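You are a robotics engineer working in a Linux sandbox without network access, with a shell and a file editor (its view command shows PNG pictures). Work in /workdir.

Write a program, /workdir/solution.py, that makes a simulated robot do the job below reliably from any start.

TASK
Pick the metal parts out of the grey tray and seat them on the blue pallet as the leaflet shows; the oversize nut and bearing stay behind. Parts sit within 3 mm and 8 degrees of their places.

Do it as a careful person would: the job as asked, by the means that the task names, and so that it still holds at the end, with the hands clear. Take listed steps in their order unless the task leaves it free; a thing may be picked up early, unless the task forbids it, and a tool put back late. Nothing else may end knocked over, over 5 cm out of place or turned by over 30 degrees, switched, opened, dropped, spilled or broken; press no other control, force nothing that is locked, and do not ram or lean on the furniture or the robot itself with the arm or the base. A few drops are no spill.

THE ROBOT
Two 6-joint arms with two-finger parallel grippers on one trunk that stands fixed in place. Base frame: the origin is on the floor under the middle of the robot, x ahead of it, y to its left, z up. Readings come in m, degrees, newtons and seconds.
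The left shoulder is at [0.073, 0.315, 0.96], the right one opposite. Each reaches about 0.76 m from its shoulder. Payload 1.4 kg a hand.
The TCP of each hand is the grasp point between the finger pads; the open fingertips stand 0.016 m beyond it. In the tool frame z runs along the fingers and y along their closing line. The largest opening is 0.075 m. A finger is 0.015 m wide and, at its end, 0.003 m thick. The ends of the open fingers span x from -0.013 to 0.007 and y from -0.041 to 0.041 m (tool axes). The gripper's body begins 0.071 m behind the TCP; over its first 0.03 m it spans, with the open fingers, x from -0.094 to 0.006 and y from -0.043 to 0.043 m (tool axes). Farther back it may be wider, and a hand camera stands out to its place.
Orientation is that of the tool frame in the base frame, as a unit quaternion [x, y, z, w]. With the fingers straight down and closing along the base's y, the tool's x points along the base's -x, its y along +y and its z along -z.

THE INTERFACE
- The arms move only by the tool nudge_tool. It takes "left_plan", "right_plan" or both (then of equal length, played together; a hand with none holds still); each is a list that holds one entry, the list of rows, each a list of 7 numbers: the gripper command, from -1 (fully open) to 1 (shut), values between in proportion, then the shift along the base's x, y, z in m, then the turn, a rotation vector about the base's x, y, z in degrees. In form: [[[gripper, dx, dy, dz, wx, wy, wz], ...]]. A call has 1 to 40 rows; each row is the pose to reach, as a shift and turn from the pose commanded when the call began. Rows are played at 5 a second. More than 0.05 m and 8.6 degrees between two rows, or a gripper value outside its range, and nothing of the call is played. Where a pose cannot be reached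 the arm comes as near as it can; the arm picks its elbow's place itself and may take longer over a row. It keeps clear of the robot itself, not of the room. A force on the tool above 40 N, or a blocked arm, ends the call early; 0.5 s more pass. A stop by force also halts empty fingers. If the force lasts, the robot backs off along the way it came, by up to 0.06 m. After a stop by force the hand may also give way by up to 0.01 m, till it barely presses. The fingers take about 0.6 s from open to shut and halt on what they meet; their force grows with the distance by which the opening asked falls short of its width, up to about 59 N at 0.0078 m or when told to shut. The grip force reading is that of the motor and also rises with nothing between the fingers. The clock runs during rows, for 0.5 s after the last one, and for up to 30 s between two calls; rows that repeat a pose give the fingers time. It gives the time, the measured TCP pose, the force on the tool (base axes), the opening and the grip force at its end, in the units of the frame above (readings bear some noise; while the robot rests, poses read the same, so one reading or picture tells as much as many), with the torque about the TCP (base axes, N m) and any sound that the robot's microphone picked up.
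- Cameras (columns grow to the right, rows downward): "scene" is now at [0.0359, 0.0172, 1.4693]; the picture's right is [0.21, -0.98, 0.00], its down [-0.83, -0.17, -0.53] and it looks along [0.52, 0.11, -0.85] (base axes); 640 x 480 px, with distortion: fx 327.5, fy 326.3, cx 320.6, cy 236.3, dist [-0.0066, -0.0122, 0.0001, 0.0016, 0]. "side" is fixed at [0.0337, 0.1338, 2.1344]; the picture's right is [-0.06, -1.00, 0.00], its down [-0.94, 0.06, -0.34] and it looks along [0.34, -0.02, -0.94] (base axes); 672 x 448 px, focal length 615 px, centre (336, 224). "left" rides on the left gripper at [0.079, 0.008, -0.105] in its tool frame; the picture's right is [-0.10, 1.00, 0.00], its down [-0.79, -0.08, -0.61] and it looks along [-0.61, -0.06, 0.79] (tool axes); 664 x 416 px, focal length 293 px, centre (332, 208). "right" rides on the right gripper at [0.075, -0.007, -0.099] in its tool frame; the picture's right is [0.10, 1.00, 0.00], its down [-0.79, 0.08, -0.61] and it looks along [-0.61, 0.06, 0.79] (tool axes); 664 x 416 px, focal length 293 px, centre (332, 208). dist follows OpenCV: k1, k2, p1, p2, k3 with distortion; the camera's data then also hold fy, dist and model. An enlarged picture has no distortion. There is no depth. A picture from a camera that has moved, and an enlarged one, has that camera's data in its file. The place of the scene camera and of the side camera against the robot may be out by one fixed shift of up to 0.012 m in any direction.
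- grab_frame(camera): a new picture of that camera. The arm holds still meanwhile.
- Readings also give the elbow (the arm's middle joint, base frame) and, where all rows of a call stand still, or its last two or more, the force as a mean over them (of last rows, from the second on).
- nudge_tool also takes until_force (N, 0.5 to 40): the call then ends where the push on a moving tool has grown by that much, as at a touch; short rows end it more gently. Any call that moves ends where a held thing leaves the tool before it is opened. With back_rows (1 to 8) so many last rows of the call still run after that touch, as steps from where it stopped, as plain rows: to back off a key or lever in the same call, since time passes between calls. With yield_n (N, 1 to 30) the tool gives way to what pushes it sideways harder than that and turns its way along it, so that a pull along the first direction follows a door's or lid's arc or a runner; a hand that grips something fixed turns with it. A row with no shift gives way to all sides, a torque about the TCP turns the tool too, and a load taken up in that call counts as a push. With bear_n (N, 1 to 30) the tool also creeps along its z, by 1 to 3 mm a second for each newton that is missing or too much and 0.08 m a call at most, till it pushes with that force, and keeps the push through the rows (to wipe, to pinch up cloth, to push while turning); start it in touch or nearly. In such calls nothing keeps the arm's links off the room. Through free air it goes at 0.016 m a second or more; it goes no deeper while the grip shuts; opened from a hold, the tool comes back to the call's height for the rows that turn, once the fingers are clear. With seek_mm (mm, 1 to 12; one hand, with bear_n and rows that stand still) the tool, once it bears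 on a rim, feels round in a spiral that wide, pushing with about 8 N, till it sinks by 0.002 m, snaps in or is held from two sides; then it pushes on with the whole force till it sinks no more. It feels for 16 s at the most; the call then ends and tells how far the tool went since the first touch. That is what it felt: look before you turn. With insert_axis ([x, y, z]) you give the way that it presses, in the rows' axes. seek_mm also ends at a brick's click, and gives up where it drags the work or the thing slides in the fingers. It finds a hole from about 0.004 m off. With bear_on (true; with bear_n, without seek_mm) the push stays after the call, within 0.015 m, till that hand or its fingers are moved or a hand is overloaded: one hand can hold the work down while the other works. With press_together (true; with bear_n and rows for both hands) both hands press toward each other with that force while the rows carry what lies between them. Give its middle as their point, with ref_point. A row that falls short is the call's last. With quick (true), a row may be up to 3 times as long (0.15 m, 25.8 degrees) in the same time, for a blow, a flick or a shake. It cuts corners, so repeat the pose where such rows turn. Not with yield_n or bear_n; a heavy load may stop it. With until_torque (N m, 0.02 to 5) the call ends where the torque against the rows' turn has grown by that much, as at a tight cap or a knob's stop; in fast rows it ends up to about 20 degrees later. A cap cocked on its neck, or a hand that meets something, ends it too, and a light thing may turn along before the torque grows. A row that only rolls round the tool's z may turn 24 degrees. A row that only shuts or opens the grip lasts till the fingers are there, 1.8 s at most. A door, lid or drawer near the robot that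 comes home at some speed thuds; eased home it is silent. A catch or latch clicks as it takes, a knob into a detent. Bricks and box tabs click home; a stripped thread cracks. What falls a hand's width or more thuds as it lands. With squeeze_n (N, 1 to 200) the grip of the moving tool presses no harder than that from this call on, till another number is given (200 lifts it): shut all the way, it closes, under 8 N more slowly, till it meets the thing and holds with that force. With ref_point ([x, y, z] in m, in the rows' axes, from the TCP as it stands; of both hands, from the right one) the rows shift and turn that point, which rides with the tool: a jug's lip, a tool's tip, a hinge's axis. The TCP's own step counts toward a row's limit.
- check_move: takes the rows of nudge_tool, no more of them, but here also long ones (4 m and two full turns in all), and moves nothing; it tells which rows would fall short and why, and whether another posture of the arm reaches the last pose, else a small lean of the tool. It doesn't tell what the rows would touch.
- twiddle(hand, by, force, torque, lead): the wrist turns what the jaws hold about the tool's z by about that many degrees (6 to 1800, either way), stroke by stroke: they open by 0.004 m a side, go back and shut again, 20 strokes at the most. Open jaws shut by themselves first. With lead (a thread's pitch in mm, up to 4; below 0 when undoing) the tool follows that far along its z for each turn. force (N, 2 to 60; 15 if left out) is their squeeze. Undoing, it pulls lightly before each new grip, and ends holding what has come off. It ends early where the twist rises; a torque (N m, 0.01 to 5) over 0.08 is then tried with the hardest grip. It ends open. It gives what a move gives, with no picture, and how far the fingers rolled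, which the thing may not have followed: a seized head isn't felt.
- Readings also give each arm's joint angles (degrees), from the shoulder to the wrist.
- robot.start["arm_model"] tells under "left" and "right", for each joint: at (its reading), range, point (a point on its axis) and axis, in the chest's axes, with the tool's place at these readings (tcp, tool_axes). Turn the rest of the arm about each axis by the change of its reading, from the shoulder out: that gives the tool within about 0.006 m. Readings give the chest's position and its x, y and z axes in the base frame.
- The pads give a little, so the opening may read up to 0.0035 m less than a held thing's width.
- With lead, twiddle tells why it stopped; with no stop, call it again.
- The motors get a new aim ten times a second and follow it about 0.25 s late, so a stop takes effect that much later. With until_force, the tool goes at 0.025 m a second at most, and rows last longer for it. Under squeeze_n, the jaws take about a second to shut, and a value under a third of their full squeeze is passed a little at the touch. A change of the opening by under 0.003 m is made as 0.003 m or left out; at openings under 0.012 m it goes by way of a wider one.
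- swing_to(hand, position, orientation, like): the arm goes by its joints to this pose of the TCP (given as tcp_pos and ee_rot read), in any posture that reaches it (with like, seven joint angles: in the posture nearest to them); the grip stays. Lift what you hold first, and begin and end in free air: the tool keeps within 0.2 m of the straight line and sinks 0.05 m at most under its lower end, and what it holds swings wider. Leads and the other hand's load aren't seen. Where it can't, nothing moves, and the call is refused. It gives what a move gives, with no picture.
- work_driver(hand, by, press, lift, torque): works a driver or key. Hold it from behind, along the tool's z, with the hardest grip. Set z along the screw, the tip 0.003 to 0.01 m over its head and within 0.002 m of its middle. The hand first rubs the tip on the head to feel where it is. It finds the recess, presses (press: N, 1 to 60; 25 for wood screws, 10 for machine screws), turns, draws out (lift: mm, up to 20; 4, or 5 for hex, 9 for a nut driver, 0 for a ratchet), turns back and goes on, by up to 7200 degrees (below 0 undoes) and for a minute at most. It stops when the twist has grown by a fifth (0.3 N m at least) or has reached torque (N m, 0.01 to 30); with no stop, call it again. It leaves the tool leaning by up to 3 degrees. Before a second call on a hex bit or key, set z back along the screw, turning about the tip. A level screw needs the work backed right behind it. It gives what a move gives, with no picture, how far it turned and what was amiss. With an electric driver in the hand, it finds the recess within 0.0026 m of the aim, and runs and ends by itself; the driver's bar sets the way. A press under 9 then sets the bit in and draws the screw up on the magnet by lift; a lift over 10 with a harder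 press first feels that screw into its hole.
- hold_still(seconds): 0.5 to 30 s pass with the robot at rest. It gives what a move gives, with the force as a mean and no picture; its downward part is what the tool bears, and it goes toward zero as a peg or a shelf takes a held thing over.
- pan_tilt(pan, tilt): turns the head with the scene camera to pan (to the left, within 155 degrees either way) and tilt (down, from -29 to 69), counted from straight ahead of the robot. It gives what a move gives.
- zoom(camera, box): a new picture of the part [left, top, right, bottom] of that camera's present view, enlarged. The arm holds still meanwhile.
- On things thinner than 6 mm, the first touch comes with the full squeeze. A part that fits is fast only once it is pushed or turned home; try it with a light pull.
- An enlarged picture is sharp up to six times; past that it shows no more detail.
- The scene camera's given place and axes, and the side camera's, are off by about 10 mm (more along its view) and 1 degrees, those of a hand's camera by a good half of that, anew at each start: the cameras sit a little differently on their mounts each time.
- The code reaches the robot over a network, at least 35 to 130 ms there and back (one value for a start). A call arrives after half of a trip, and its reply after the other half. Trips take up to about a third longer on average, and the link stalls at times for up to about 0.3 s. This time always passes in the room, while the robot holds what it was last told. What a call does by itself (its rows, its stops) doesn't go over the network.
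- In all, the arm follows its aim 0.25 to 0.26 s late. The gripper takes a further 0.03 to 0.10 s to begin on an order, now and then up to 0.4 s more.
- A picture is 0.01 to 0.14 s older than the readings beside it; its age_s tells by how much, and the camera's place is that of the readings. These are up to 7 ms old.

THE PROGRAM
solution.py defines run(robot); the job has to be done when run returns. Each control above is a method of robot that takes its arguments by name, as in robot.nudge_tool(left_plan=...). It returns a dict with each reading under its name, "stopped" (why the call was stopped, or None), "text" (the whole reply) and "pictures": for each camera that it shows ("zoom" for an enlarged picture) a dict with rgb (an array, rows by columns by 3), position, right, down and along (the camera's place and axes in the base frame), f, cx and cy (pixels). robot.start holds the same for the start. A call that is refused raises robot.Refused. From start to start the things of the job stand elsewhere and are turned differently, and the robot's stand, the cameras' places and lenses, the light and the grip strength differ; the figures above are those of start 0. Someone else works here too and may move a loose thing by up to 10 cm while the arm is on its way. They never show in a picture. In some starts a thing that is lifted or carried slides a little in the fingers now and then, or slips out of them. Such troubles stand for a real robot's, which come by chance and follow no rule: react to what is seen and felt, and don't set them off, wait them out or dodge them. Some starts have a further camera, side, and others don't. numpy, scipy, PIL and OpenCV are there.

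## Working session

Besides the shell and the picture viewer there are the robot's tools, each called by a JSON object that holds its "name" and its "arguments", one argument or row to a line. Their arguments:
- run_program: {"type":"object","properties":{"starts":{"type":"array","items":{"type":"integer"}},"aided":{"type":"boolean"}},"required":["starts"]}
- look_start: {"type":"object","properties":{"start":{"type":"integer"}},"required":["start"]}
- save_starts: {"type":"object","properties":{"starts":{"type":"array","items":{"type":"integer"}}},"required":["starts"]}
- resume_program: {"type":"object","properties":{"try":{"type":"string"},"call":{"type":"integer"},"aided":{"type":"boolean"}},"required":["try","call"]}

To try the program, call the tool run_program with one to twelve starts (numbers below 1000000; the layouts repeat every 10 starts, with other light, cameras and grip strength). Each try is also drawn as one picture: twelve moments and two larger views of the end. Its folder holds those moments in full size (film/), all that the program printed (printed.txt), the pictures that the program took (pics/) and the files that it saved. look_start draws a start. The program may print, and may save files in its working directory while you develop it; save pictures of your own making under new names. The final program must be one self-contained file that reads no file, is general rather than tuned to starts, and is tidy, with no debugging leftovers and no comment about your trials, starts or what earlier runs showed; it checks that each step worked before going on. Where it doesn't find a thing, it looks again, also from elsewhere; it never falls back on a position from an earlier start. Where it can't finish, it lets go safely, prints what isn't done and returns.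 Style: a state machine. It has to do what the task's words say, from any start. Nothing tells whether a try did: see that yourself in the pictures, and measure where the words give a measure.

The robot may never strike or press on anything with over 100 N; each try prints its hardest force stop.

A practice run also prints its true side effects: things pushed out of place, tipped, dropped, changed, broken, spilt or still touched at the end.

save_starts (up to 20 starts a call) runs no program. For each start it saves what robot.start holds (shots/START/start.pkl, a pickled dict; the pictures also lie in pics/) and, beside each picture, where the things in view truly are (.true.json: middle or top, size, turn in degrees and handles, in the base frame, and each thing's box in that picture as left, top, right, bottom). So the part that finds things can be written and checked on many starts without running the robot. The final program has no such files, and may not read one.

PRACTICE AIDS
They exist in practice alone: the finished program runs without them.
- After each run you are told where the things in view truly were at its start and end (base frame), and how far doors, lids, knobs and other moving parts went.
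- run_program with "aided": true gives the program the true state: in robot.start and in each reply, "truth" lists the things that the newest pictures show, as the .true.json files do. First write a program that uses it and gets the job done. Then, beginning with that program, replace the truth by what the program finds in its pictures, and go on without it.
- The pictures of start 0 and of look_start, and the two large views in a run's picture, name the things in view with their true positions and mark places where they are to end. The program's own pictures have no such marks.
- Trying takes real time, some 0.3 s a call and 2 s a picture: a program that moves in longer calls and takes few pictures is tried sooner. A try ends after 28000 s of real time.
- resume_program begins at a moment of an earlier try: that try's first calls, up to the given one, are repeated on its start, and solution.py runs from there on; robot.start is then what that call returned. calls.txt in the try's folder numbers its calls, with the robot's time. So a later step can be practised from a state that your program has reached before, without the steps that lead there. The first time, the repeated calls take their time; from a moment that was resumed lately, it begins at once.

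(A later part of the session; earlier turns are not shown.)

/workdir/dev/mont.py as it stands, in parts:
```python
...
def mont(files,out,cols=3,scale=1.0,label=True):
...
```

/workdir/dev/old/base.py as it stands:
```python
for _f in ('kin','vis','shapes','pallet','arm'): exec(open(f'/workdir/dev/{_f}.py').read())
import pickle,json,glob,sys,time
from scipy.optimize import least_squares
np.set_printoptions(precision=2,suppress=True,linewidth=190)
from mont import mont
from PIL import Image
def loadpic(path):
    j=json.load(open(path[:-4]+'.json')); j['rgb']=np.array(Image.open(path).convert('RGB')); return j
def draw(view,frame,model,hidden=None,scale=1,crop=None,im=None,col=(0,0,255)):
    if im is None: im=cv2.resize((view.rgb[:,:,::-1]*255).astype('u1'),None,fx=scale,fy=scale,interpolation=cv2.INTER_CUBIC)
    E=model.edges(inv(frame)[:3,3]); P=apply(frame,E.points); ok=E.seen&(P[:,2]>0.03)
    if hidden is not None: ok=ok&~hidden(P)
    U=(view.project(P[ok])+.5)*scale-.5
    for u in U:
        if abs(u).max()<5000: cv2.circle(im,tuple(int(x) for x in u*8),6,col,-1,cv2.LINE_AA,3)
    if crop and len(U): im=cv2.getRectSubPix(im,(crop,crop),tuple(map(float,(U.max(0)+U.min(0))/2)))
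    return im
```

```bash
cd /workdir/dev; cat pallet.py find.py
```

```text
# ---------------------------------------------------------------- the pallet and the tray

class Seat:
    """A place on the pallet: a pin (radius, height) or a pocket (outline, depth), in the pallet's frame."""

    def __init__(self, kind, x, y, pin=None, pocket=None):
        self.kind, self.pin, self.pocket = KINDS[kind], pin, pocket
        self.middle = np.array([x, y, 0]) * MM
        self.frame = pose(shift=self.middle - (pocket[1] if pocket else 0) * Z)
        self.entry = pin[1] if pin else pocket[1]
        self.filled = False


def leaflet_seats():
    """The seats in the order of the leaflet's steps."""
    hole, ring = (circle(6.5 * MM, 20), 14 * MM), (circle(24 * MM, 48), 5 * MM)
    six, slot = (hexagon(25 * MM, 4, 2 * MM), 5 * MM), (rectangle(57 * MM, 21 * MM, (12, 5), 3 * MM), 4 * MM)
    return [Seat("screw", -96, 54, pocket=hole), Seat("screw", -40, 54, pocket=hole),
            Seat("bush", 30, 54, pin=(7.5 * MM, 16 * MM)), Seat("bush", 92, 54, pin=(7.5 * MM, 16 * MM)),
            Seat("collar", -96, 0, pin=(9.5 * MM, 12 * MM)), Seat("collar", -40, 0, pin=(9.5 * MM, 12 * MM)),
            Seat("pulley", 26, 0, pin=(4.6 * MM, 18 * MM)), Seat("bearing", 92, 2, pocket=ring),
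            Seat("nut", -98, -54, pocket=six), Seat("nut", -46, -54, pocket=six),
            Seat("key", 18, -54, pocket=slot), Seat("key", 88, -54, pocket=slot)]


class Pallet:
    """Origin in the middle of the top face, x along the long side, the label toward -y."""

    LENGTH, WIDTH, HEIGHT = 0.26, 0.172, 0.025

    def __init__(self):
        self.seats = leaflet_seats()
        self.frame = None

    def posts(self):
        """What stands on the pallet, as upright cylinders: foot, radius, height."""
        for seat in self.seats:
            shape = seat.kind.shape
            if seat.filled and isinstance(shape, Key):
                for x in (-18, 0, 18):
                    yield seat.frame[:3, 3] + x * MM * X, shape.width / 2, shape.height
            elif seat.filled:
                yield seat.frame[:3, 3], shape.radius, shape.height
            elif seat.pin:
                yield (seat.middle, *seat.pin)

    def edges(self, eye):
        edges = Edges()
        rim, out = rectangle(self.LENGTH, self.WIDTH, (40, 26), 8 * MM)
        top = facing(rim, out + Z, eye)[:, None] < 0
        edges.add(rim - 0.9 * MM * np.where(top, out, Z), np.cross(Z, out), out, BLUE_IN, facing(rim, out, eye) < 0)
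        rim, out = rectangle(110 * MM, 11 * MM, (20, 3), 2 * MM)
        edges.add(rim - 78 * MM * Y, np.cross(Z, out), out, BLUE_OUT)
        for seat in self.seats:
            if not seat.filled:
                (self.pin_edges if seat.pin else self.pocket_edges)(edges, seat, eye)
        edges.done()
        for foot, radius, height in self.posts():
            own = np.linalg.norm(edges.points[:, :2] - foot[:2], axis=1) < radius + 0.1 * MM
            edges.seen = edges.seen & (own | ~behind_cylinder(edges.points, eye, foot, radius + MM, height + MM))
        return edges

    @staticmethod
    def pin_edges(edges, seat, eye):
        (radius, height), chamfer = seat.pin, 2 * MM
        rim, out = circle(radius, 24)
        rim, along = rim + seat.middle, np.cross(Z, out)
        wall, cone = facing(rim, out, eye), facing(rim + height * Z, out + Z, eye)
        edges.add(rim, along, out, BLUE_OUT, wall > 0.1)
        edges.add(rim + (height - chamfer) * Z, along, out, BLUE_OUT, (wall < 0) & (cone > 0.05))
        edges.add(rim + height * Z - chamfer * out, along, out, BLUE_OUT, cone < -0.05)
        points, side = flanks(eye - seat.middle, radius, 2 * MM, height - 3 * MM, 5)
        edges.add(points + seat.middle, Z, side, BLUE_OUT, np.linalg.norm((eye - seat.middle)[:2]) > 0.05)

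    @staticmethod
    def pocket_edges(edges, seat, eye):
        (rim, out), depth = seat.pocket
        rim, along, deep = rim + seat.middle, np.cross(Z, out), depth > 10 * MM
        wall = facing(rim, -out, eye) > 0.3
        edges.add(rim - 1.4 * MM * Z, along, out, DARK_IN, wall | (deep & (facing(rim, Z - out, eye) > 0.1)), 0.7)
        if not deep:
            edges.add(rim - depth * Z, along, out, BRIGHT_IN, wall, 0.5)


class Tray:
    """Origin in the middle of the rim's top, y along the long side."""

    OUTER, INNER, FOAM = (0.297, 0.397), (0.2693, 0.367), (0.2625, 0.361)
    HEIGHT, DEPTH = 0.117, 0.053

    def __init__(self):
        self.frame = None

    def edges(self, eye):
        edges = Edges()
        rim, out = rectangle(*self.OUTER, (30, 40), 15 * MM)
        edges.add(rim, np.cross(Z, out), out, ANY, facing(rim, out, eye) < 0)
        rim, out = rectangle(*self.INNER, (36, 48), 10 * MM)
        edges.add(rim, np.cross(Z, out), out, DARK_IN)
        rim, out = rectangle(6.9 * MM, 17.8 * MM, (2, 4), 2 * MM)
        for middle in corners([0.1422, 0.1266, 0])[::2]:
            edges.add(rim + middle, np.cross(Z, out), out, ANY)
        return edges.done()

    def outline(self, sizes, depth=0.0, margin=0.0):
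        return apply(self.frame, corners([sizes[0] / 2 + margin, sizes[1] / 2 + margin, 0]) - depth * Z)

# ---------------------------------------------------------------- finding things in pictures

def on_plane(view, camera, pixels, height):
    """Where the pixels' rays meet the level plane at that height."""
    rays = view.rays(pixels) @ camera[:3, :3].T
    return camera[:3, 3] + rays * (height - camera[2, 3]) / np.minimum(rays[..., 2:], -1e-3)


def filled_hull(shape, pixels, grow=0):
    """A mask of the pixels' convex hull."""
    mask = np.zeros(shape[:2], np.uint8)
    outline = cv2.convexHull(np.round(np.clip(pixels, -4000, 4000) * 8).astype(np.int32))
    cv2.fillConvexPoly(mask, outline, 1, cv2.LINE_8, 3)
    if grow:
        cv2.polylines(mask, [outline], True, 1, 2 * int(grow) + 1, cv2.LINE_8, 3)
    return mask.astype(bool)


def silhouette(view, camera, points, margin=0.0):
    """The part of the picture that the points' convex hull covers, widened by a margin (m)."""
    inside = apply(inv(camera), points)
    return filled_hull(view.rgb.shape, view.project(inside), round(margin * view.focal[0] / inside[:, 2].mean()))


def disc(radius):
    return cv2.getStructuringElement(cv2.MORPH_ELLIPSE, (2 * int(round(radius)) + 1,) * 2)


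def tint(view):
    """Each pixel's colour, whatever its brightness: the logarithms of red and green over blue."""
    light = np.log(view.smooth(1.0) + 0.004)
    return light[..., :2] - light[..., 2:]


def blue_mask(view):
    red, green, blue = cv2.GaussianBlur(view.rgb, (0, 0), 1).transpose(2, 0, 1)
    return (blue - red > 0.42 * blue) & (blue > green) & (blue > 0.25)


def wood_mask(view, wood):
    """The pixels that have the table's tint."""
    red, green = (tint(view) - wood).transpose(2, 0, 1)
    return (np.abs(red) < 0.45) & (np.abs(green - 0.55 * red) < 0.16)


def pallet_guesses(view, camera):
    """Rough poses of the pallet, both ways round, from the largest blue patch and its size."""
    outlines = cv2.findContours(blue_mask(view).astype(np.uint8), cv2.RETR_EXTERNAL, cv2.CHAIN_APPROX_NONE)[0]
    if not outlines:
        return []
    flat = on_plane(view, camera, max(outlines, key=cv2.contourArea)[:, 0], camera[2, 3] - 1) - camera[:3, 3]
    middle, sides, angle = cv2.minAreaRect(flat[:, :2].astype(np.float32))
    if not 1.1 < max(sides) / max(min(sides), 1e-6) < 2.1:
        return []
    drop = (Pallet.LENGTH + Pallet.WIDTH + 0.012) / sum(sides)
    yaw = (angle + (90 if sides[1] > sides[0] else 0)) * DEG
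    return list(pose(about(Z, [yaw, yaw + math.pi]), camera[:3, 3] + drop * np.array([*middle, -1])))


def tray_guesses(view, camera, height, wood):
    """Rough poses of the tray: a bright rim with dark inside it and the table round it."""
    cell, xs, ys = 6 * MM, np.arange(0.0, 1.1, 6 * MM), np.arange(-0.9, 0.9, 6 * MM)
    pixels = view.project(apply(inv(camera), grid(xs, ys, [height]))).reshape(len(xs), len(ys), 2).astype(np.float32)
    bright = np.log(view.sample(pixels, 1.0).mean(-1) + 0.01)
    table = cv2.remap(wood_mask(view, wood).astype(np.float32), pixels[..., 0], pixels[..., 1], cv2.INTER_NEAREST)
    found = []
    for yaw in np.arange(-90, 90, 3) * DEG:
        local = np.abs(grid(span(0.3, cell), span(0.3, cell), [0]) @ rot(yaw * Z))[:, :2]
        beyond = (local - np.array(Tray.OUTER) / 2).max(1).reshape(len(span(0.3, cell)), -1)
        rim, inside, round_it = (band / band.sum() for band in (
            (beyond > -0.014) & (beyond < 0), (beyond > -0.04) & (beyond < -0.016), (beyond > 0.003) & (beyond < 0.03)))
        score = cv2.filter2D(bright, -1, rim - inside) + cv2.filter2D(table, -1, round_it - rim - inside)
        row, column = np.unravel_index(score.argmax(), score.shape)
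        found.append((score.max(), pose(rot(yaw * Z), [xs[row], ys[column], height])))
    scores, frames = (np.array(column) for column in zip(*found))
    return distinct(frames, scores, 3, 0.03, 0.2)


def fit_large(model, views, starts, hidden=None, spread=(0.03,) * 3 + (0.1,) * 3):
    """The best fit of the pallet or the tray from these rough poses in the camera's frame."""
    fits = [fit_edges(model, views[:1], start, spread, np.array([9, 6, 4, 3, 2, 1.2]) * MM, hidden) for start in starts]
    if not fits:
        return Fit(np.eye(4))
    best = max(range(len(fits)), key=lambda i: fits[i].count)
    return fit_edges(model, views, fits[best].frame, spread, [1.5 * MM, 0.8 * MM], hidden, starts[best])


def search(model, view, camera, frame, centre, reach, step, turns=(0.0,), count=1, hidden=None):
    """The likeliest poses (in the camera's frame) of a thing shifted over its ground and turned about centre."""
    shifts = pose(shift=grid(span(reach, step), span(reach, step), [0]) + centre)
    frames, scores = [], []
    for turn in turns:
        frames.append(inv(camera) @ shifts @ pose(rot(turn * Z)) @ pose(shift=-centre) @ frame)
        scores.append(rank(model, view, frames[-1][len(shifts) // 2], frames[-1], step / 2, hidden))
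    return distinct(np.concatenate(frames), np.concatenate(scores), count, 2.2 * step, 0.02)


def resting_spread(up, slide, sink, turn, tip):
    """The covariance of a pose that is freer over its ground than off it; up is given in the thing's frame."""
    upward = np.outer(up, up)
    covariance = np.zeros((6, 6))
    covariance[:3, :3] = slide ** 2 * (np.eye(3) - upward) + sink ** 2 * upward
    covariance[3:, 3:] = tip ** 2 * (np.eye(3) - upward) + turn ** 2 * upward
    return covariance


def patches(mask, scale, least=70e-6):
    """The mask's patches of at least that area (square metres), as masks; scale is in pixels per metre."""
    mask = cv2.morphologyEx(mask.astype(np.uint8), cv2.MORPH_OPEN, disc(1.1 * MM * scale))
    count, labels, stats, _ = cv2.connectedComponentsWithStats(cv2.morphologyEx(mask, cv2.MORPH_CLOSE, disc(3 * MM * scale)))
    return [labels == label for label in range(1, count) if stats[label, cv2.CC_STAT_AREA] > least * scale ** 2]


def identify(view, camera, patch, ground):
    """The part that explains a patch of the picture best, or None."""
    pixels = np.argwhere(patch)[:, ::-1]
    flat = on_plane(view, camera, pixels, ground + 10 * MM)[:, :2]
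    middle, sides, angle = cv2.minAreaRect(flat.astype(np.float32))
    heading = (angle + (90 if sides[1] > sides[0] else 0)) * DEG
    best, best_score = None, 0.3
    for kind in KINDS.values():
        size = max(2 * kind.shape.radius, kind.shape.height)
        if not 0.6 * size < max(sides) < size + 0.04:
            continue
        for up in kind.rests:
            frame = kind.resting(up, heading, np.array([*middle, ground]))
            if abs(up[2]) < 0.9:
                turns = np.add.outer([0, 180], [-12, 0, 12]).ravel() if kind.name == "screw" else np.arange(0, 360, 20)
            else:
                turns = {0: [0], 2: [-10, 0, 10], 6: [0, 15, 30, 45]}[kind.sides]
            for start in search(kind.shape, view, camera, frame, apply(frame, kind.middle), 10 * MM, 2 * MM,
                                np.array(turns) * DEG, 1 + (abs(up[2]) < 0.9)):
                fit = fit_edges(kind.shape, [view], start, resting_spread(up, 5 * MM, 0.7 * MM, 0.3, 0.01),
                                np.array([2.5, 1.5, 1]) * MM)
                part = Part(kind, camera @ fit.frame, up, ground)
                cover = silhouette(view, camera, apply(part.frame, kind.shape.hull), MM)
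                shared = (cover & patch).sum()
                score = fit.share * (shared / patch.sum()) ** 2 * min(1, 2.2 * shared / max(cover.sum(), 1))
                if DEBUG: print('      ', kind.name, round(fit.share, 2), round(shared / patch.sum(), 2), round(shared / cover.sum(), 2), round(score, 2))
                if score > best_score:
                    best, best_score = part, score
    return best
```

```bash
cd /workdir/dev; cat arm.py rec.py base.py t8.py
```

```text
# ---------------------------------------------------------------- the arms

TIP = np.array([0.005, 0.0, 0.016])
FULL_OPENING = 0.075


def finger_back(z):
    """The tool's x of a finger's slanted edge at the tool's z."""
    return np.interp(z, [-0.054, -0.04, -0.019, 0.016], [-0.094, -0.054, -0.03, -0.005])


def finger_thickness(z):
    return np.interp(z, [-0.049, -0.011, 0.016], [0.022, 0.007, 0.003])


def loads(q):
    """Stand-ins for gravity's torque on the shoulder, the elbow and the wrist's two bends."""
    upper, fore = math.sin(q[1]), math.sin(q[1] + q[2] - FORE_SKEW)
    pitch, roll = q[1] + q[2] + q[3] - math.pi, q[4] - math.pi / 2
    hand = -math.sin(pitch) * math.cos(roll)
    return np.array([0, upper + 0.8 * fore + 0.25 * hand - 1.3, fore + 0.3 * hand - 0.95, hand,
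                     -math.sin(roll) * math.cos(pitch), 0])


def eased(count):
    part = np.arange(1, count + 1) / count
    return part * part * (3 - 2 * part) if count > 3 else part


class Arm:
    """One arm: its readings, what is known of their errors, and its motion."""

    def __init__(self, link, hand):
        self.link, self.hand = link, hand
        self.offsets, self.sag = np.zeros(6), np.zeros(6)
        self.friction = np.radians([0.29, 0.85, 0.55, 0.33, 0.42, 0.42])
        self.grip = -1.0
        self.read(link.robot.start)
        self.command = self.q.copy()
        self.lens = View(link.robot.start["pictures"][hand])
        self.mount = inv(forward(hand, self.q)) @ self.lens.frame

    def read(self, reply):
        q = np.radians(np.delete(reply[self.hand + "_joint angles"], 2))
        slope = jacobian(self.hand, q)[:3]
        miss = reply[self.hand + "_tcp_pos"] - forward(self.hand, q)[:3, 3]
        self.q = q + slope.T @ np.linalg.solve(slope @ slope.T + 0.02 * np.eye(3), miss)
        self.opening = reply[self.hand + "_gripper_width"]

    def error(self, q):
        return self.offsets + self.sag * loads(q)

    def tool(self, q=None):
        """Where the tool truly is at these readings."""
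        q = self.q if q is None else q
        return forward(self.hand, q + self.error(q))

    def camera(self):
        return self.tool() @ self.mount

    def solve(self, tool, margin=0.03):
        """The readings at which the tool truly has this pose, or None."""
        true = inverse(self.hand, tool)
        if true is None:
            return None
        q = true - self.error(true - self.error(true))
        if (q < LOW + margin).any() or (q > HIGH - margin).any() or min(q[2], true[2]) < FORE_SKEW + 0.12 + 3 * margin:
            return None
        return q

    def send(self, commands, **options):
        """Plays joint commands as rows of tool poses; tells whether all were played."""
        frames, last = [], self.command
        for q in commands:
            gap = step_between(forward(self.hand, last), forward(self.hand, q))
            count = int(max(np.linalg.norm(gap[:3]) / 0.044, np.linalg.norm(gap[3:]) / 0.135)) + 1
            frames += [last + (q - last) * (i + 1) / count for i in range(count)]
            last = q
        for first in range(0, len(frames), 40):
            origin = forward(self.hand, self.command)
            rows = [[self.grip, *(tool[:3, 3] - origin[:3, 3]), *np.degrees(rotvec(tool[:3, :3] @ origin[:3, :3].T))]
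                    for tool in (forward(self.hand, q) for q in frames[first:first + 40])]
            reply = self.link.call("nudge_tool", **{self.hand + "_plan": [np.array(rows).tolist()]}, **options)
            if reply["stopped"]:
                self.command = self.q.copy()
                return False
            self.command = frames[first:first + 40][-1]
        return True

    def follow(self, path, **options):
        """Moves through joint readings, leading each joint by its friction."""
        commands, lead, last = [], self.command - self.q, self.q
        for q in path:
            moving = np.abs(q - last) > 4e-4
            lead = np.where(moving, np.sign(q - last) * self.friction, lead)
            last = np.where(moving, q, last)
            commands.append(last + lead)
        return self.send(commands, **options)

    def swing(self, *stops):
        """Moves by the joints through these readings, easing in and out."""
        stops = np.array([self.q, *stops])
        tools = [forward(self.hand, q) for q in stops]
        gaps = [step_between(a, b) for a, b in zip(tools, tools[1:])]
        lengths = np.cumsum([0] + [max(np.linalg.norm(gap[:3]) / 0.035, np.linalg.norm(gap[3:]) / 0.11,
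                                       np.abs(b - a).max() / 0.13, 1e-3) for gap, a, b in zip(gaps, stops, stops[1:])])
        marks = eased(int(lengths[-1] * 1.2) + 2) * lengths[-1]
        return self.follow(np.array([np.interp(marks, lengths, column) for column in stops.T]).T)

    def set_opening(self, opening, **options):
        self.grip = float(np.clip(1 - 2 * opening / FULL_OPENING, -1, 1))
        return self.send([self.command] * 2, **options)

    def hides(self, points):
        """Which points, given in the camera's frame, the fingers or the gripper's body hide."""
        eye, run = self.mount[:3, 3], points @ self.mount[:3, :3].T
        half, margin = self.opening / 2, 1.2 * MM

        def crossing(axis, level):
            part = (level - eye[axis]) / np.where(np.abs(run[:, axis]) < 1e-9, 1e-9, run[:, axis])
            return (part > 0) & (part < 1), (eye + part[:, None] * run).T

        met, (x, y, z) = crossing(0, 0.007)
        hidden = met & (z < TIP[2] + margin) & (np.abs(y) > half - margin) & (np.abs(y) < half + finger_thickness(z) + margin)
        hidden |= met & (z < -0.055)
        for side in (-1, 1):
            met, (x, y, z) = crossing(1, side * (half - 0.4 * MM))
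            hidden |= met & (z < TIP[2] + margin) & (x < 0.007 + margin) & (x > finger_back(z) - margin)
        return hidden

    def look(self, points=None, most=6.0):
        """A picture of the hand's camera: all of it, or enlarged round these points of the room."""
        return self.link.picture(self.hand, self.lens, None if points is None else apply(inv(self.camera()), points), most)


class Link:
    """The robot's calls, with the arms' readings kept up to date."""

    def __init__(self, robot):
        self.robot = robot
        self.arms = {hand: Arm(self, hand) for hand in SIDE}

    def call(self, name, **arguments):
        reply = getattr(self.robot, name)(**arguments)
        if "left_tcp_pos" in reply:
            for arm in self.arms.values():
                arm.read(reply)
        return reply

    def picture(self, camera, lens, points=None, most=6.0):
        """A picture of that camera, enlarged round points in its frame as far as they allow."""
        if points is not None:
            pixels = np.clip(lens.project(points), 0, lens.size)
            half = lens.size / 2 * max(1 / most, (np.ptp(pixels, axis=0) / lens.size).max())
            if half[0] < 0.45 * lens.size[0]:
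                middle = np.clip((pixels.min(0) + pixels.max(0)) / 2, half, lens.size - half)
                box = np.r_[middle - half, middle + half].round(1).tolist()
                return View(self.call("zoom", camera=camera, box=box)["pictures"]["zoom"])
        return View(self.call("grab_frame", camera=camera)["pictures"][camera])


def corners(half_sizes):
    return grid(*[[-half, half] for half in half_sizes])


def fingertips(opened, shut):
    """The pixels of the two open fingertips: the tops of what darkens when the fingers open."""
    before, after = (view.smooth(1.0).sum(-1) for view in (shut, opened))
    before = before * np.median(after[:40] / (before[:40] + 1e-4))
    dark = cv2.morphologyEx((after < 0.55 * before).astype(np.uint8), cv2.MORPH_OPEN, np.ones((3, 3), np.uint8))
    count, labels, stats, _ = cv2.connectedComponentsWithStats(dark)
    if count < 3:
        return None
    tips = []
    for label in 1 + np.argsort(-stats[1:, cv2.CC_STAT_AREA])[:2]:
        rows, columns = np.nonzero(labels == label)
        top = rows <= rows.min() + opened.focal[0] / 130
        tips.append([columns[top].mean(), rows.min() - 0.5])
    return np.array(sorted(tips))


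def mount_from_tips(arm, view, pixels):
    """The camera's pose on the tool that puts the open fingertips on these pixels, or None."""
    rays = unit(view.rays(pixels)) @ arm.mount[:3, :3].T
    tips = TIP + np.array([[-1], [1]]) * Y * (arm.opening / 2 + 1.5 * MM)
    across = np.eye(3) - rays[:, :, None] * rays[:, None, :]
    place = np.linalg.solve(across.sum(0), (across @ tips[:, :, None]).sum(0))[:, 0]
    if np.linalg.norm(across[0] @ (tips[0] - place)) > 1.5 * MM or np.linalg.norm(place - arm.mount[:3, 3]) > 0.035:
        return None
    return pose(arm.mount[:3, :3], place)

import pickle as _pk, time as _time, traceback as _tb
np.set_printoptions(precision=2,suppress=True,linewidth=170)
class Rec:
    def __init__(s,r):
        s.r=r; s.start=r.start; s.Refused=r.Refused; s.log=[]; s.t0=_time.time(); s.notes=[]
    def __getattr__(s,name):
        def f(**k):
            a=getattr(s.r,name)(**k)
            b=dict(a); b['pictures']={c:{x:y for x,y in p.items() if x!='rgb'} for c,p in a.get('pictures',{}).items()}
            s.log.append((name,k,b))
            if a.get('stopped'): print('   [stopped]',len(s.log),a['stopped'])
            return a
        return f
    def save(s): _pk.dump(dict(start=s.start,log=s.log,notes=s.notes),open('rec.pkl','wb'))
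_run=run
def run(robot):
    global REC
    REC=Rec(robot)
    try: _run(REC)
    finally:
        REC.save(); print('real',round(_time.time()-REC.t0),'cpu',round(_time.process_time()))
for _f in ('kin','vis','shapes','pallet','find'): exec(open(f'/workdir/dev/{_f}.py').read())
import pickle,json,glob,sys,time
from scipy.optimize import least_squares
np.set_printoptions(precision=2,suppress=True,linewidth=190)
from mont import mont
from PIL import Image
def loadpic(path):
    j=json.load(open(path[:-4]+'.json')); j['rgb']=np.array(Image.open(path).convert('RGB')); return j
def draw(view,frame,model,hidden=None,scale=1,crop=None,im=None,col=(0,0,255)):
    if im is None: im=cv2.resize((view.rgb[:,:,::-1]*255).astype('u1'),None,fx=scale,fy=scale,interpolation=cv2.INTER_CUBIC)
    E=model.edges(inv(frame)[:3,3]); P=apply(frame,E.points); ok=E.seen&(P[:,2]>0.03)
    if hidden is not None: ok=ok&~hidden(P)
    U=(view.project(P[ok])+.5)*scale-.5
    for u in U:
        if abs(u).max()<5000: cv2.circle(im,tuple(int(x) for x in u*8),6,col,-1,cv2.LINE_AA,3)
    if crop and len(U): im=cv2.getRectSubPix(im,(crop,crop),tuple(map(float,(U.max(0)+U.min(0))/2)))
    return im
DEBUG=False
exec(open('base.py').read())
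ims=[]
for s in (0,3,4):
    P=sorted(glob.glob(f'../runs/007_start{s}/pics/0*_zoom.png')); full=View(loadpic(glob.glob(f'../runs/007_start{s}/pics/01*_scene.png')[0])); C=full.frame
    t0=time.time(); pal=Pallet(); f=fit_large(pal,[View(loadpic(P[4]))],[inv(C)@g for g in pallet_guesses(full,C)]); pal.frame=C@f.frame
    box=apply(pal.frame,corners([.13,.086,0.025]))
    wood=np.median(tint(full)[silhouette(full,C,box,.04)&~silhouette(full,C,box,.01)],0); print(wood,time.time()-t0)
    g=tray_guesses(full,C,pal.frame[2,3]+.092,wood); print([x[:3,3] for x in g],time.time()-t0)
    v=View(loadpic(P[5])); tray=Tray(); f=fit_large(tray,[v],[inv(C)@x for x in g]); C=turned(C,onto((C@f.frame)[:3,2],Z)); tray.frame=C@f.frame; print(f.share,time.time()-t0)
    foam=silhouette(v,C,tray.outline(Tray.FOAM,Tray.DEPTH,-.004))&silhouette(v,C,tray.outline(Tray.INNER,0,-.002))
    b=v.smooth(1.0).max(-1); scale=v.focal[0]/f.frame[2,3]
    m=foam&(b>3.2*np.median(b[foam])+.004)
    im=None; im=(v.rgb[:,:,::-1]*255).astype('u1').copy()
    DEBUG=s==0
    for p in patches(m,scale):
        part=identify(v,C,p,tray.frame[2,3]-Tray.DEPTH)
        print('  ',part and (part.kind.name,(apply(inv(tray.frame),part.middle())*1000).round(1)))
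        if part: draw(v,inv(C)@part.frame,part.kind.shape,im=im)
    print(time.time()-t0)
    ims+=[im,np.dstack([m*255]*3).astype('u1')//2+cv2.cvtColor(wood_mask(full,wood).astype('u1')*100,cv2.COLOR_GRAY2BGR)]
mont(ims,'/tmp/a.png',2,1)
```

```bash
cd /workdir/dev; cat exp3.py cal3.py exp4.py mont.py; ls ../runs/007_start0/pics ../runs/007_start0; cat ../solution.py | wc
```

```text
KINDS={}
def run(robot):
    link=Link(robot); pallet=Pallet(); rng=np.random.default_rng(0)
    park=np.radians([-52,2,92,80,90,0])
    for arm in link.arms.values():
        arm.swing(np.radians([-25,-5,88,55,90,0]))
        pts=lambda: apply(arm.tool(),TIP+corners([.012,.05,.012]))
        a=arm.look(pts()); arm.set_opening(0.01); b=arm.look(pts()); arm.set_opening(1)
        t=fingertips(a,b); m=mount_from_tips(arm,a,t); print(arm.hand,t.ravel(),arm.mount[:3,3]*1000,None if m is None else m[:3,3]*1000)
        if m is not None: arm.mount=m
        arm.swing(park)
    link.call('pan_tilt',pan=0,tilt=55)
    full=link.picture('scene',None); g=pallet_guess(full,full.frame)
    v=link.picture('scene',full,apply(inv(full.frame)@g,corners([.16,.12,.01])))
    f=fit_pallet(pallet,[v],[inv(v.frame)@g@pose(rot(k*math.pi*Z)) for k in(0,1)]); W=v.frame@f.frame
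    print('scene',f.share,W[:3,3]*1000,np.degrees(rotvec(W[:3,:3])))
    REC.notes.append(('scene',v.frame,f.frame))
    tray=[t for t in robot.start['truth'] if t['name']=='toothed pulley']
    c=np.array(tray[0]['centre']) if tray else W[:3,3]+[0,.45,.05]
    for dy,h in((-.036,(.17,.22,.04)),(.06,(.12,.1,.01)),(-.13,(.12,.1,.01))): link.picture('scene',full,apply(inv(full.frame),c+[0,dy,0]+corners(h)))
    pallet.frame=pose(rot(math.atan2(W[1,0],W[0,0])*Z),W[:3,3])
    for arm in link.arms.values():
        n=0
        for i in range(4000):
            R=tool_turn(rng.uniform(-2.2,2.2),rng.uniform(-.3,.6)); dist=rng.uniform(.2,.36 if arm.hand=='right' else .6)
            C=R@arm.mount[:3,:3]; T=pose(C,W[:3,3]-dist*C@unit([rng.uniform(-.3,.3),-.35,1]))@inv(arm.mount)
            q=arm.solve(T,.08)
            if q is None or T[2,3]<(.95 if T[1,3]>W[1,3]+.03 else .9) or T[2,3]>1.1 or T[0,3]>W[0,3]+.03 or abs(q[4]-math.pi/2)>.6 or q[0]<-.7: continue
            arm.swing((arm.q+q)/2-[0,.15,0,0,0,0],q); e=np.degrees(arm.q-q)
            v=arm.look(apply(pallet.frame,corners([.17,.13,.01]))); F=inv(arm.camera())@pallet.frame
            s=np.radians(np.arange(-9,9.1,.9)); turns=grid(s,s,np.radians([-4,0,4])); fr=poses(turns,0*turns)@F
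            f=fit_pallet(pallet,[v],distinct(fr,rank(pallet,v,F,fr,.003,arm.hides),3,.012,.1),arm.hides)
            st=step_between(arm.camera(),pallet.frame@inv(f.frame))
            print(arm.hand,'e',e,'share %.2f %d'%(f.share,f.count),st[:3]*1000,np.degrees(st[3:]))
            REC.notes.append(('cal',arm.hand,arm.q,arm.mount,f.frame,f.covariance,f.share,arm.command))
            n+=1
            if n>=9: break
        arm.swing((arm.q+park)/2-[0,.2,0,0,0,0],park)
exec(open('base.py').read())
def skew(t): return np.array([[0,-t[2],t[1]],[t[2],0,-t[0]],[-t[1],t[0],0]])
for s,W0 in ((0,(.513,-.117,-43)),(3,(.433,-.393,93)),(4,(.517,-.282,170))):
    R=pickle.load(open(f'../runs/007_start{s}/rec.pkl','rb'))
    obs=[n[1:] for n in R['notes'] if n[0]=='cal']
    H={'left':0,'right':1}; K=26
    for mode in ('none','focal','base','mount','all'):
      on=lambda m,v: v if mode in(m,'all') else 1e-6
      def res(x,show=False):
        W=pose(rot((np.radians(W0[2])+x[3])*Z),np.array([W0[0],W0[1],.765])+x[:3]); out=[x[:4]/[.0004,.0004,.0002,.005]]
        for h,i in H.items():
            p=x[4+K*i:][:K]; out+= [p[:6]/.04,p[6:12]/.02,p[12:15]/.012,p[15:18]/on('mount',.01) if mode in('mount',) else p[15:18]/.001,p[18:19]/on('focal',.03),p[19:22]/on('base',.02),p[22:24]/on('base',.02),p[24:26]/on('focal',.02)]
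        for h,q,M,F,cov,share,cmd in obs:
            p=x[4+K*H[h]:][:K]
            F=F.copy(); F[2,3]*=1+p[18]
            Mm=pose(shift=TIP)@pose(rot(p[12:15]),p[15:18])@pose(shift=-TIP)@M
            b=np.array([.06,-.3*SIDE[h],.9])
            C=pose(shift=b+p[19:22])@pose(rot([p[22],p[23],0]))@pose(shift=-b)@forward(h,q+p[:6]+p[6:12]*loads(q))@Mm
            st=step_between(F,inv(C)@W)
            T=inv(W)@C@inv(Mm); A=np.eye(6); A[:3,3:]=skew(T[:3,3])
            S=4*cov+A@np.diag([.0007**2]*3+[.003**2]*3)@A.T
            out.append(np.linalg.solve(np.linalg.cholesky(S),st))
        return np.concatenate(out)
      r=least_squares(res,np.zeros(4+2*K),x_scale=.01); x=r.x
      print('start',s,'mode',mode,'chi2',(r.fun**2).sum().round(1),len(obs)*6,x[:3]*1000)
      for h,i in H.items():
        p=x[4+K*i:][:K]; print('   ',h,np.degrees(p[:6]),np.degrees(p[7:11]),np.degrees(p[12:15]),p[15:18]*1000,'f%',(p[18]*100).round(2),'base',p[19:22]*1000,np.degrees(p[22:24]))
def run(robot):
    link=Link(robot); arm=link.arms['right']; rng=np.random.default_rng(int(robot.start['pictures']['scene']['f']*10))
    link.arms['left'].swing(np.radians([-52,2,92,80,90,0]))
    fr=np.radians([.27,.45,.32,.27,.28,.25]); st=dict(bias=np.zeros(6),way=np.zeros(6))
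    def go(path,dead,gain):
        cmds=[]; last=arm.q
        for q in path:
            mv=np.abs(q-last)>dead
            st['way']=np.where(mv,np.sign(q-last),st['way']); last=np.where(mv,q,last)
            cmds.append(q+st['bias']+st['way']*fr)
        arm.send(cmds); st['bias']+=gain*(path[-1]-arm.q)
        REC.notes.append((mode,path[-1],arm.command,arm.q,st['way']))
    def line(a,b,n): return [a+(b-a)*k for k in eased(n)]
    def push(shift):
        arm.send([inverse('right',pose(shift=shift)@forward('right',arm.command))])
    out={}
    for i in range(40):
        while True:
            az=rng.uniform(-.5,.5); r=rng.uniform(.36,.5); T=pose(tool_turn(az+rng.uniform(-1,1),rng.uniform(0,.45)),[.06+r*math.cos(az),-.3+r*math.sin(az),.9])
            q=arm.solve(T); up=arm.solve(pose(shift=.05*Z)@T); mid=arm.solve(pose(shift=.012*Z)@T); low=arm.solve(pose(shift=-.005*Z)@T)
            if all(v is not None for v in(q,up,mid,low)): break
        mode=i%4; dead=np.radians(.1)*np.array([.5,1,1,1,1,1])
        go(line(arm.q,up,12)+line(up,mid,4),dead,.15)
        e=[]; err=lambda:(T-arm.tool())[:3,3]
        go(line(arm.q,q,2),dead,.15); e.append(err())
        for k in range(5):
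            if np.linalg.norm(err()[:2])>.0006:
                if mode==0: go([q],dead,.3)
                if mode==1: push(err())
                if mode==2: push(1.5*err()*[1,1,.5])
                if mode==3:
                    c=inverse('right',pose(shift=.7*err())@forward('right',arm.command)); arm.send([c-st['way']*np.radians([.8,1.2,1.2,1,1,1]),c])
            e.append(err())
        push(-.005*Z); e.append(err()-.005*Z)
        push(-.005*Z); e.append(err()-.01*Z)
        out.setdefault(mode,[]).append(e)
    for m,e in out.items():
        e=np.array(e)*1000; print(m,'lat',np.sqrt((e[...,:2]**2).sum(-1).mean(0)),'max',np.sqrt((e[...,:2]**2).sum(-1).max(0)),'z',np.sqrt((e[...,2]**2).mean(0)))
import sys,cv2,numpy as np
def mont(files,out,cols=3,scale=1.0,label=True):
    I=[]
    for f in files:
        im=cv2.imread(f) if isinstance(f,str) else f
        im=cv2.resize(im,None,fx=scale,fy=scale,interpolation=cv2.INTER_AREA)
        if label and isinstance(f,str): cv2.putText(im,f.split('/')[-1][:-4],(3,14),0,0.5,(0,0,255),1)
        I.append(im)
    h=max(i.shape[0] for i in I);w=max(i.shape[1] for i in I)
    I=[cv2.copyMakeBorder(i,0,h-i.shape[0],0,w-i.shape[1],0) for i in I]
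    while len(I)%cols: I.append(np.zeros_like(I[0]))
    cv2.imwrite(out,np.vstack([np.hstack(I[i:i+cols]) for i in range(0,len(I),cols)]))
if __name__=='__main__':
    mont(sys.argv[4:],sys.argv[1],int(sys.argv[2]),float(sys.argv[3]))
../runs/007_start0:
calls.txt
film
film.png
pics
printed.txt
rec.pkl
solution.py

../runs/007_start0/pics:
000_left.json
000_left.png
000_right.json
000_right.png
000_scene.json
000_scene.png
000_side.json
000_side.png
002_zoom.json
002_zoom.png
004_zoom.json
004_zoom.png
010_zoom.json
010_zoom.png
012_zoom.json
012_zoom.png
017_scene.json
017_scene.png
018_zoom.json
018_zoom.png
019_zoom.json
019_zoom.png
020_zoom.json
020_zoom.png
021_zoom.json
021_zoom.png
024_zoom.json
024_zoom.png
026_zoom.json
026_zoom.png
029_zoom.json
029_zoom.png
031_zoom.json
031_zoom.png
034_zoom.json
034_zoom.png
036_zoom.json
036_zoom.png
038_zoom.json
038_zoom.png
041_zoom.json
041_zoom.png
043_zoom.json
043_zoom.png
047_zoom.json
047_zoom.png
050_zoom.json
050_zoom.png
052_zoom.json
052_zoom.png
054_zoom.json
054_zoom.png
057_zoom.json
057_zoom.png
059_zoom.json
059_zoom.png
062_zoom.json
062_zoom.png
065_zoom.json
065_zoom.png
067_zoom.json
067_zoom.png
    834    4804   38790
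```

View /workdir/start0/pics/000_scene.png

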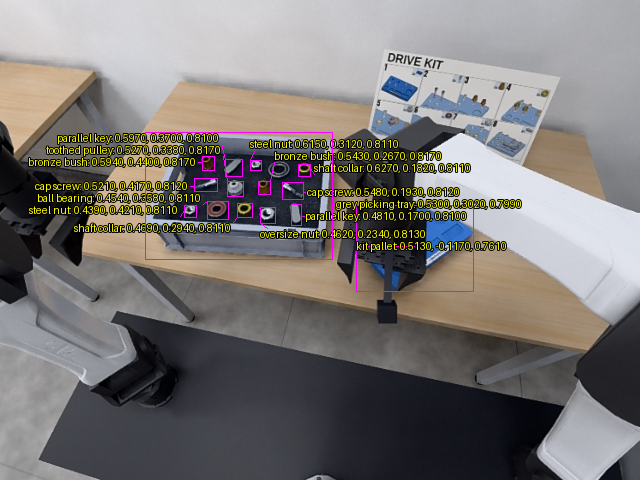

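View /tmp/a.png

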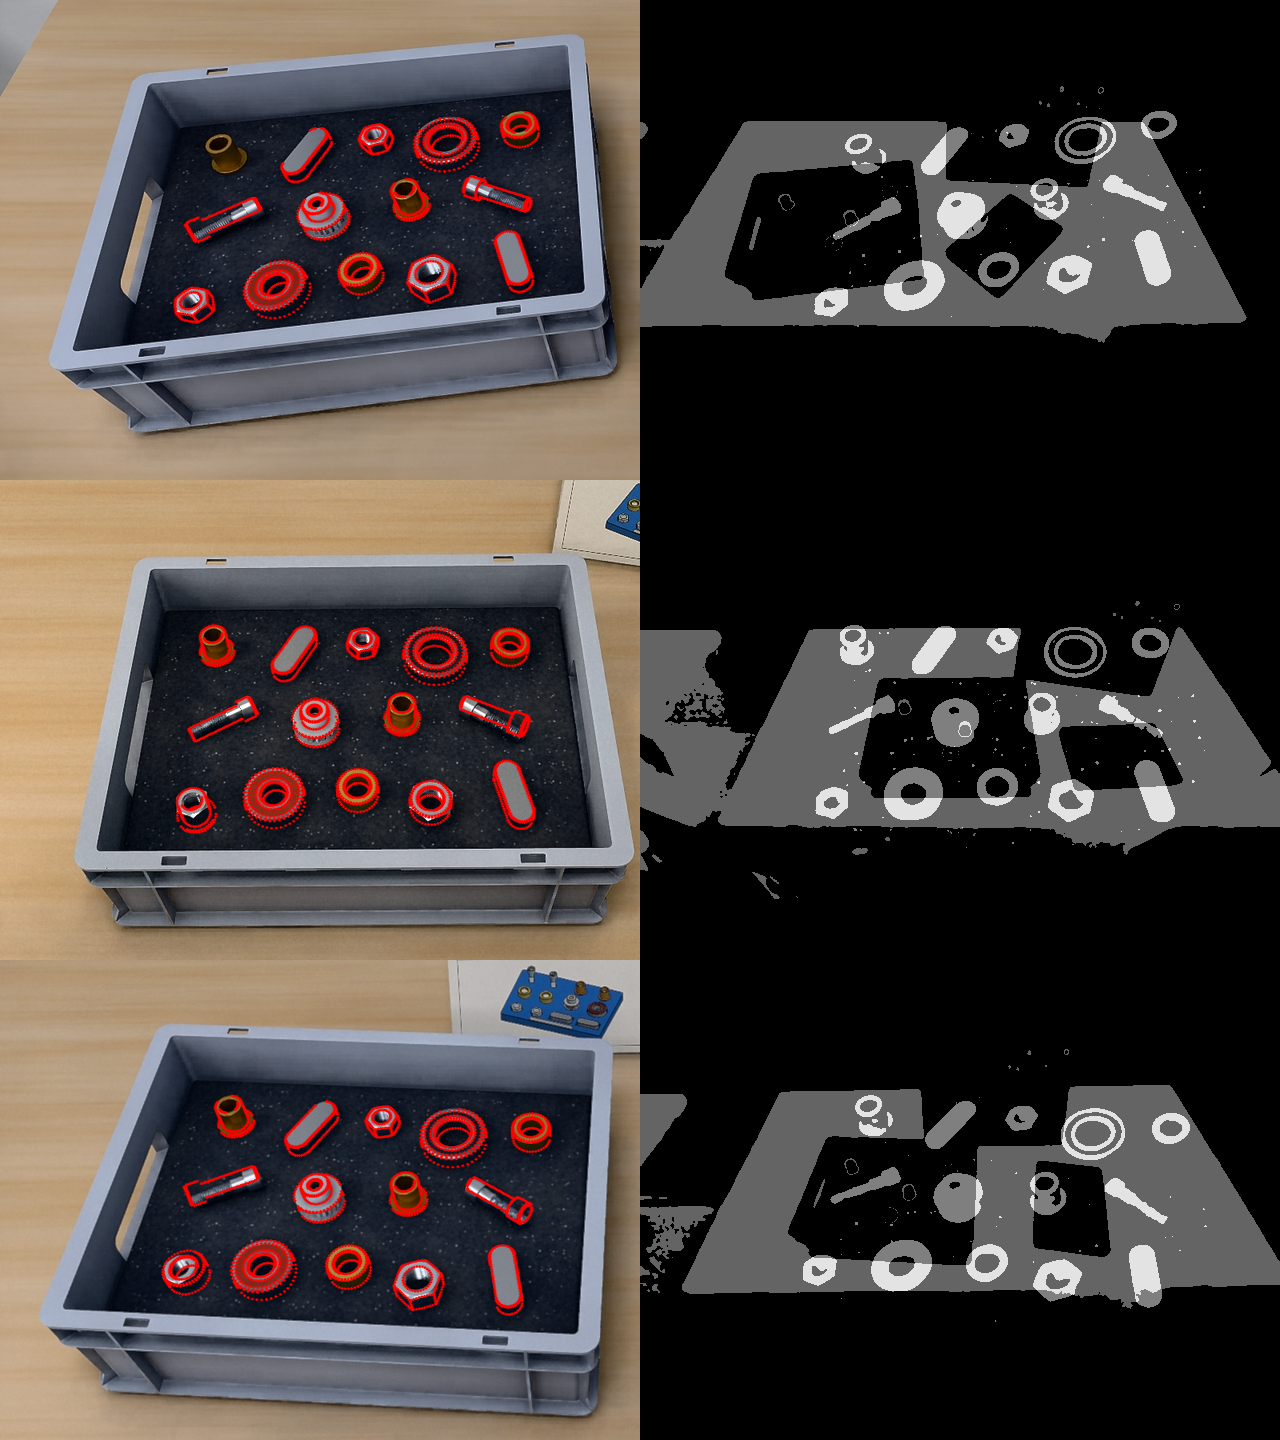

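```bash
cd /workdir/dev; export OMP_NUM_THREADS=1; python -c "
from mont import mont
import glob
mont(['../runs/007_start0/pics/020_zoom.png','../runs/007_start3/pics/021_zoom.png','../runs/007_start0/pics/017_scene.png','../runs/007_start3/pics/017_scene.png'],'/tmp/a.png',2,1)"
```

```text
(no output)
```

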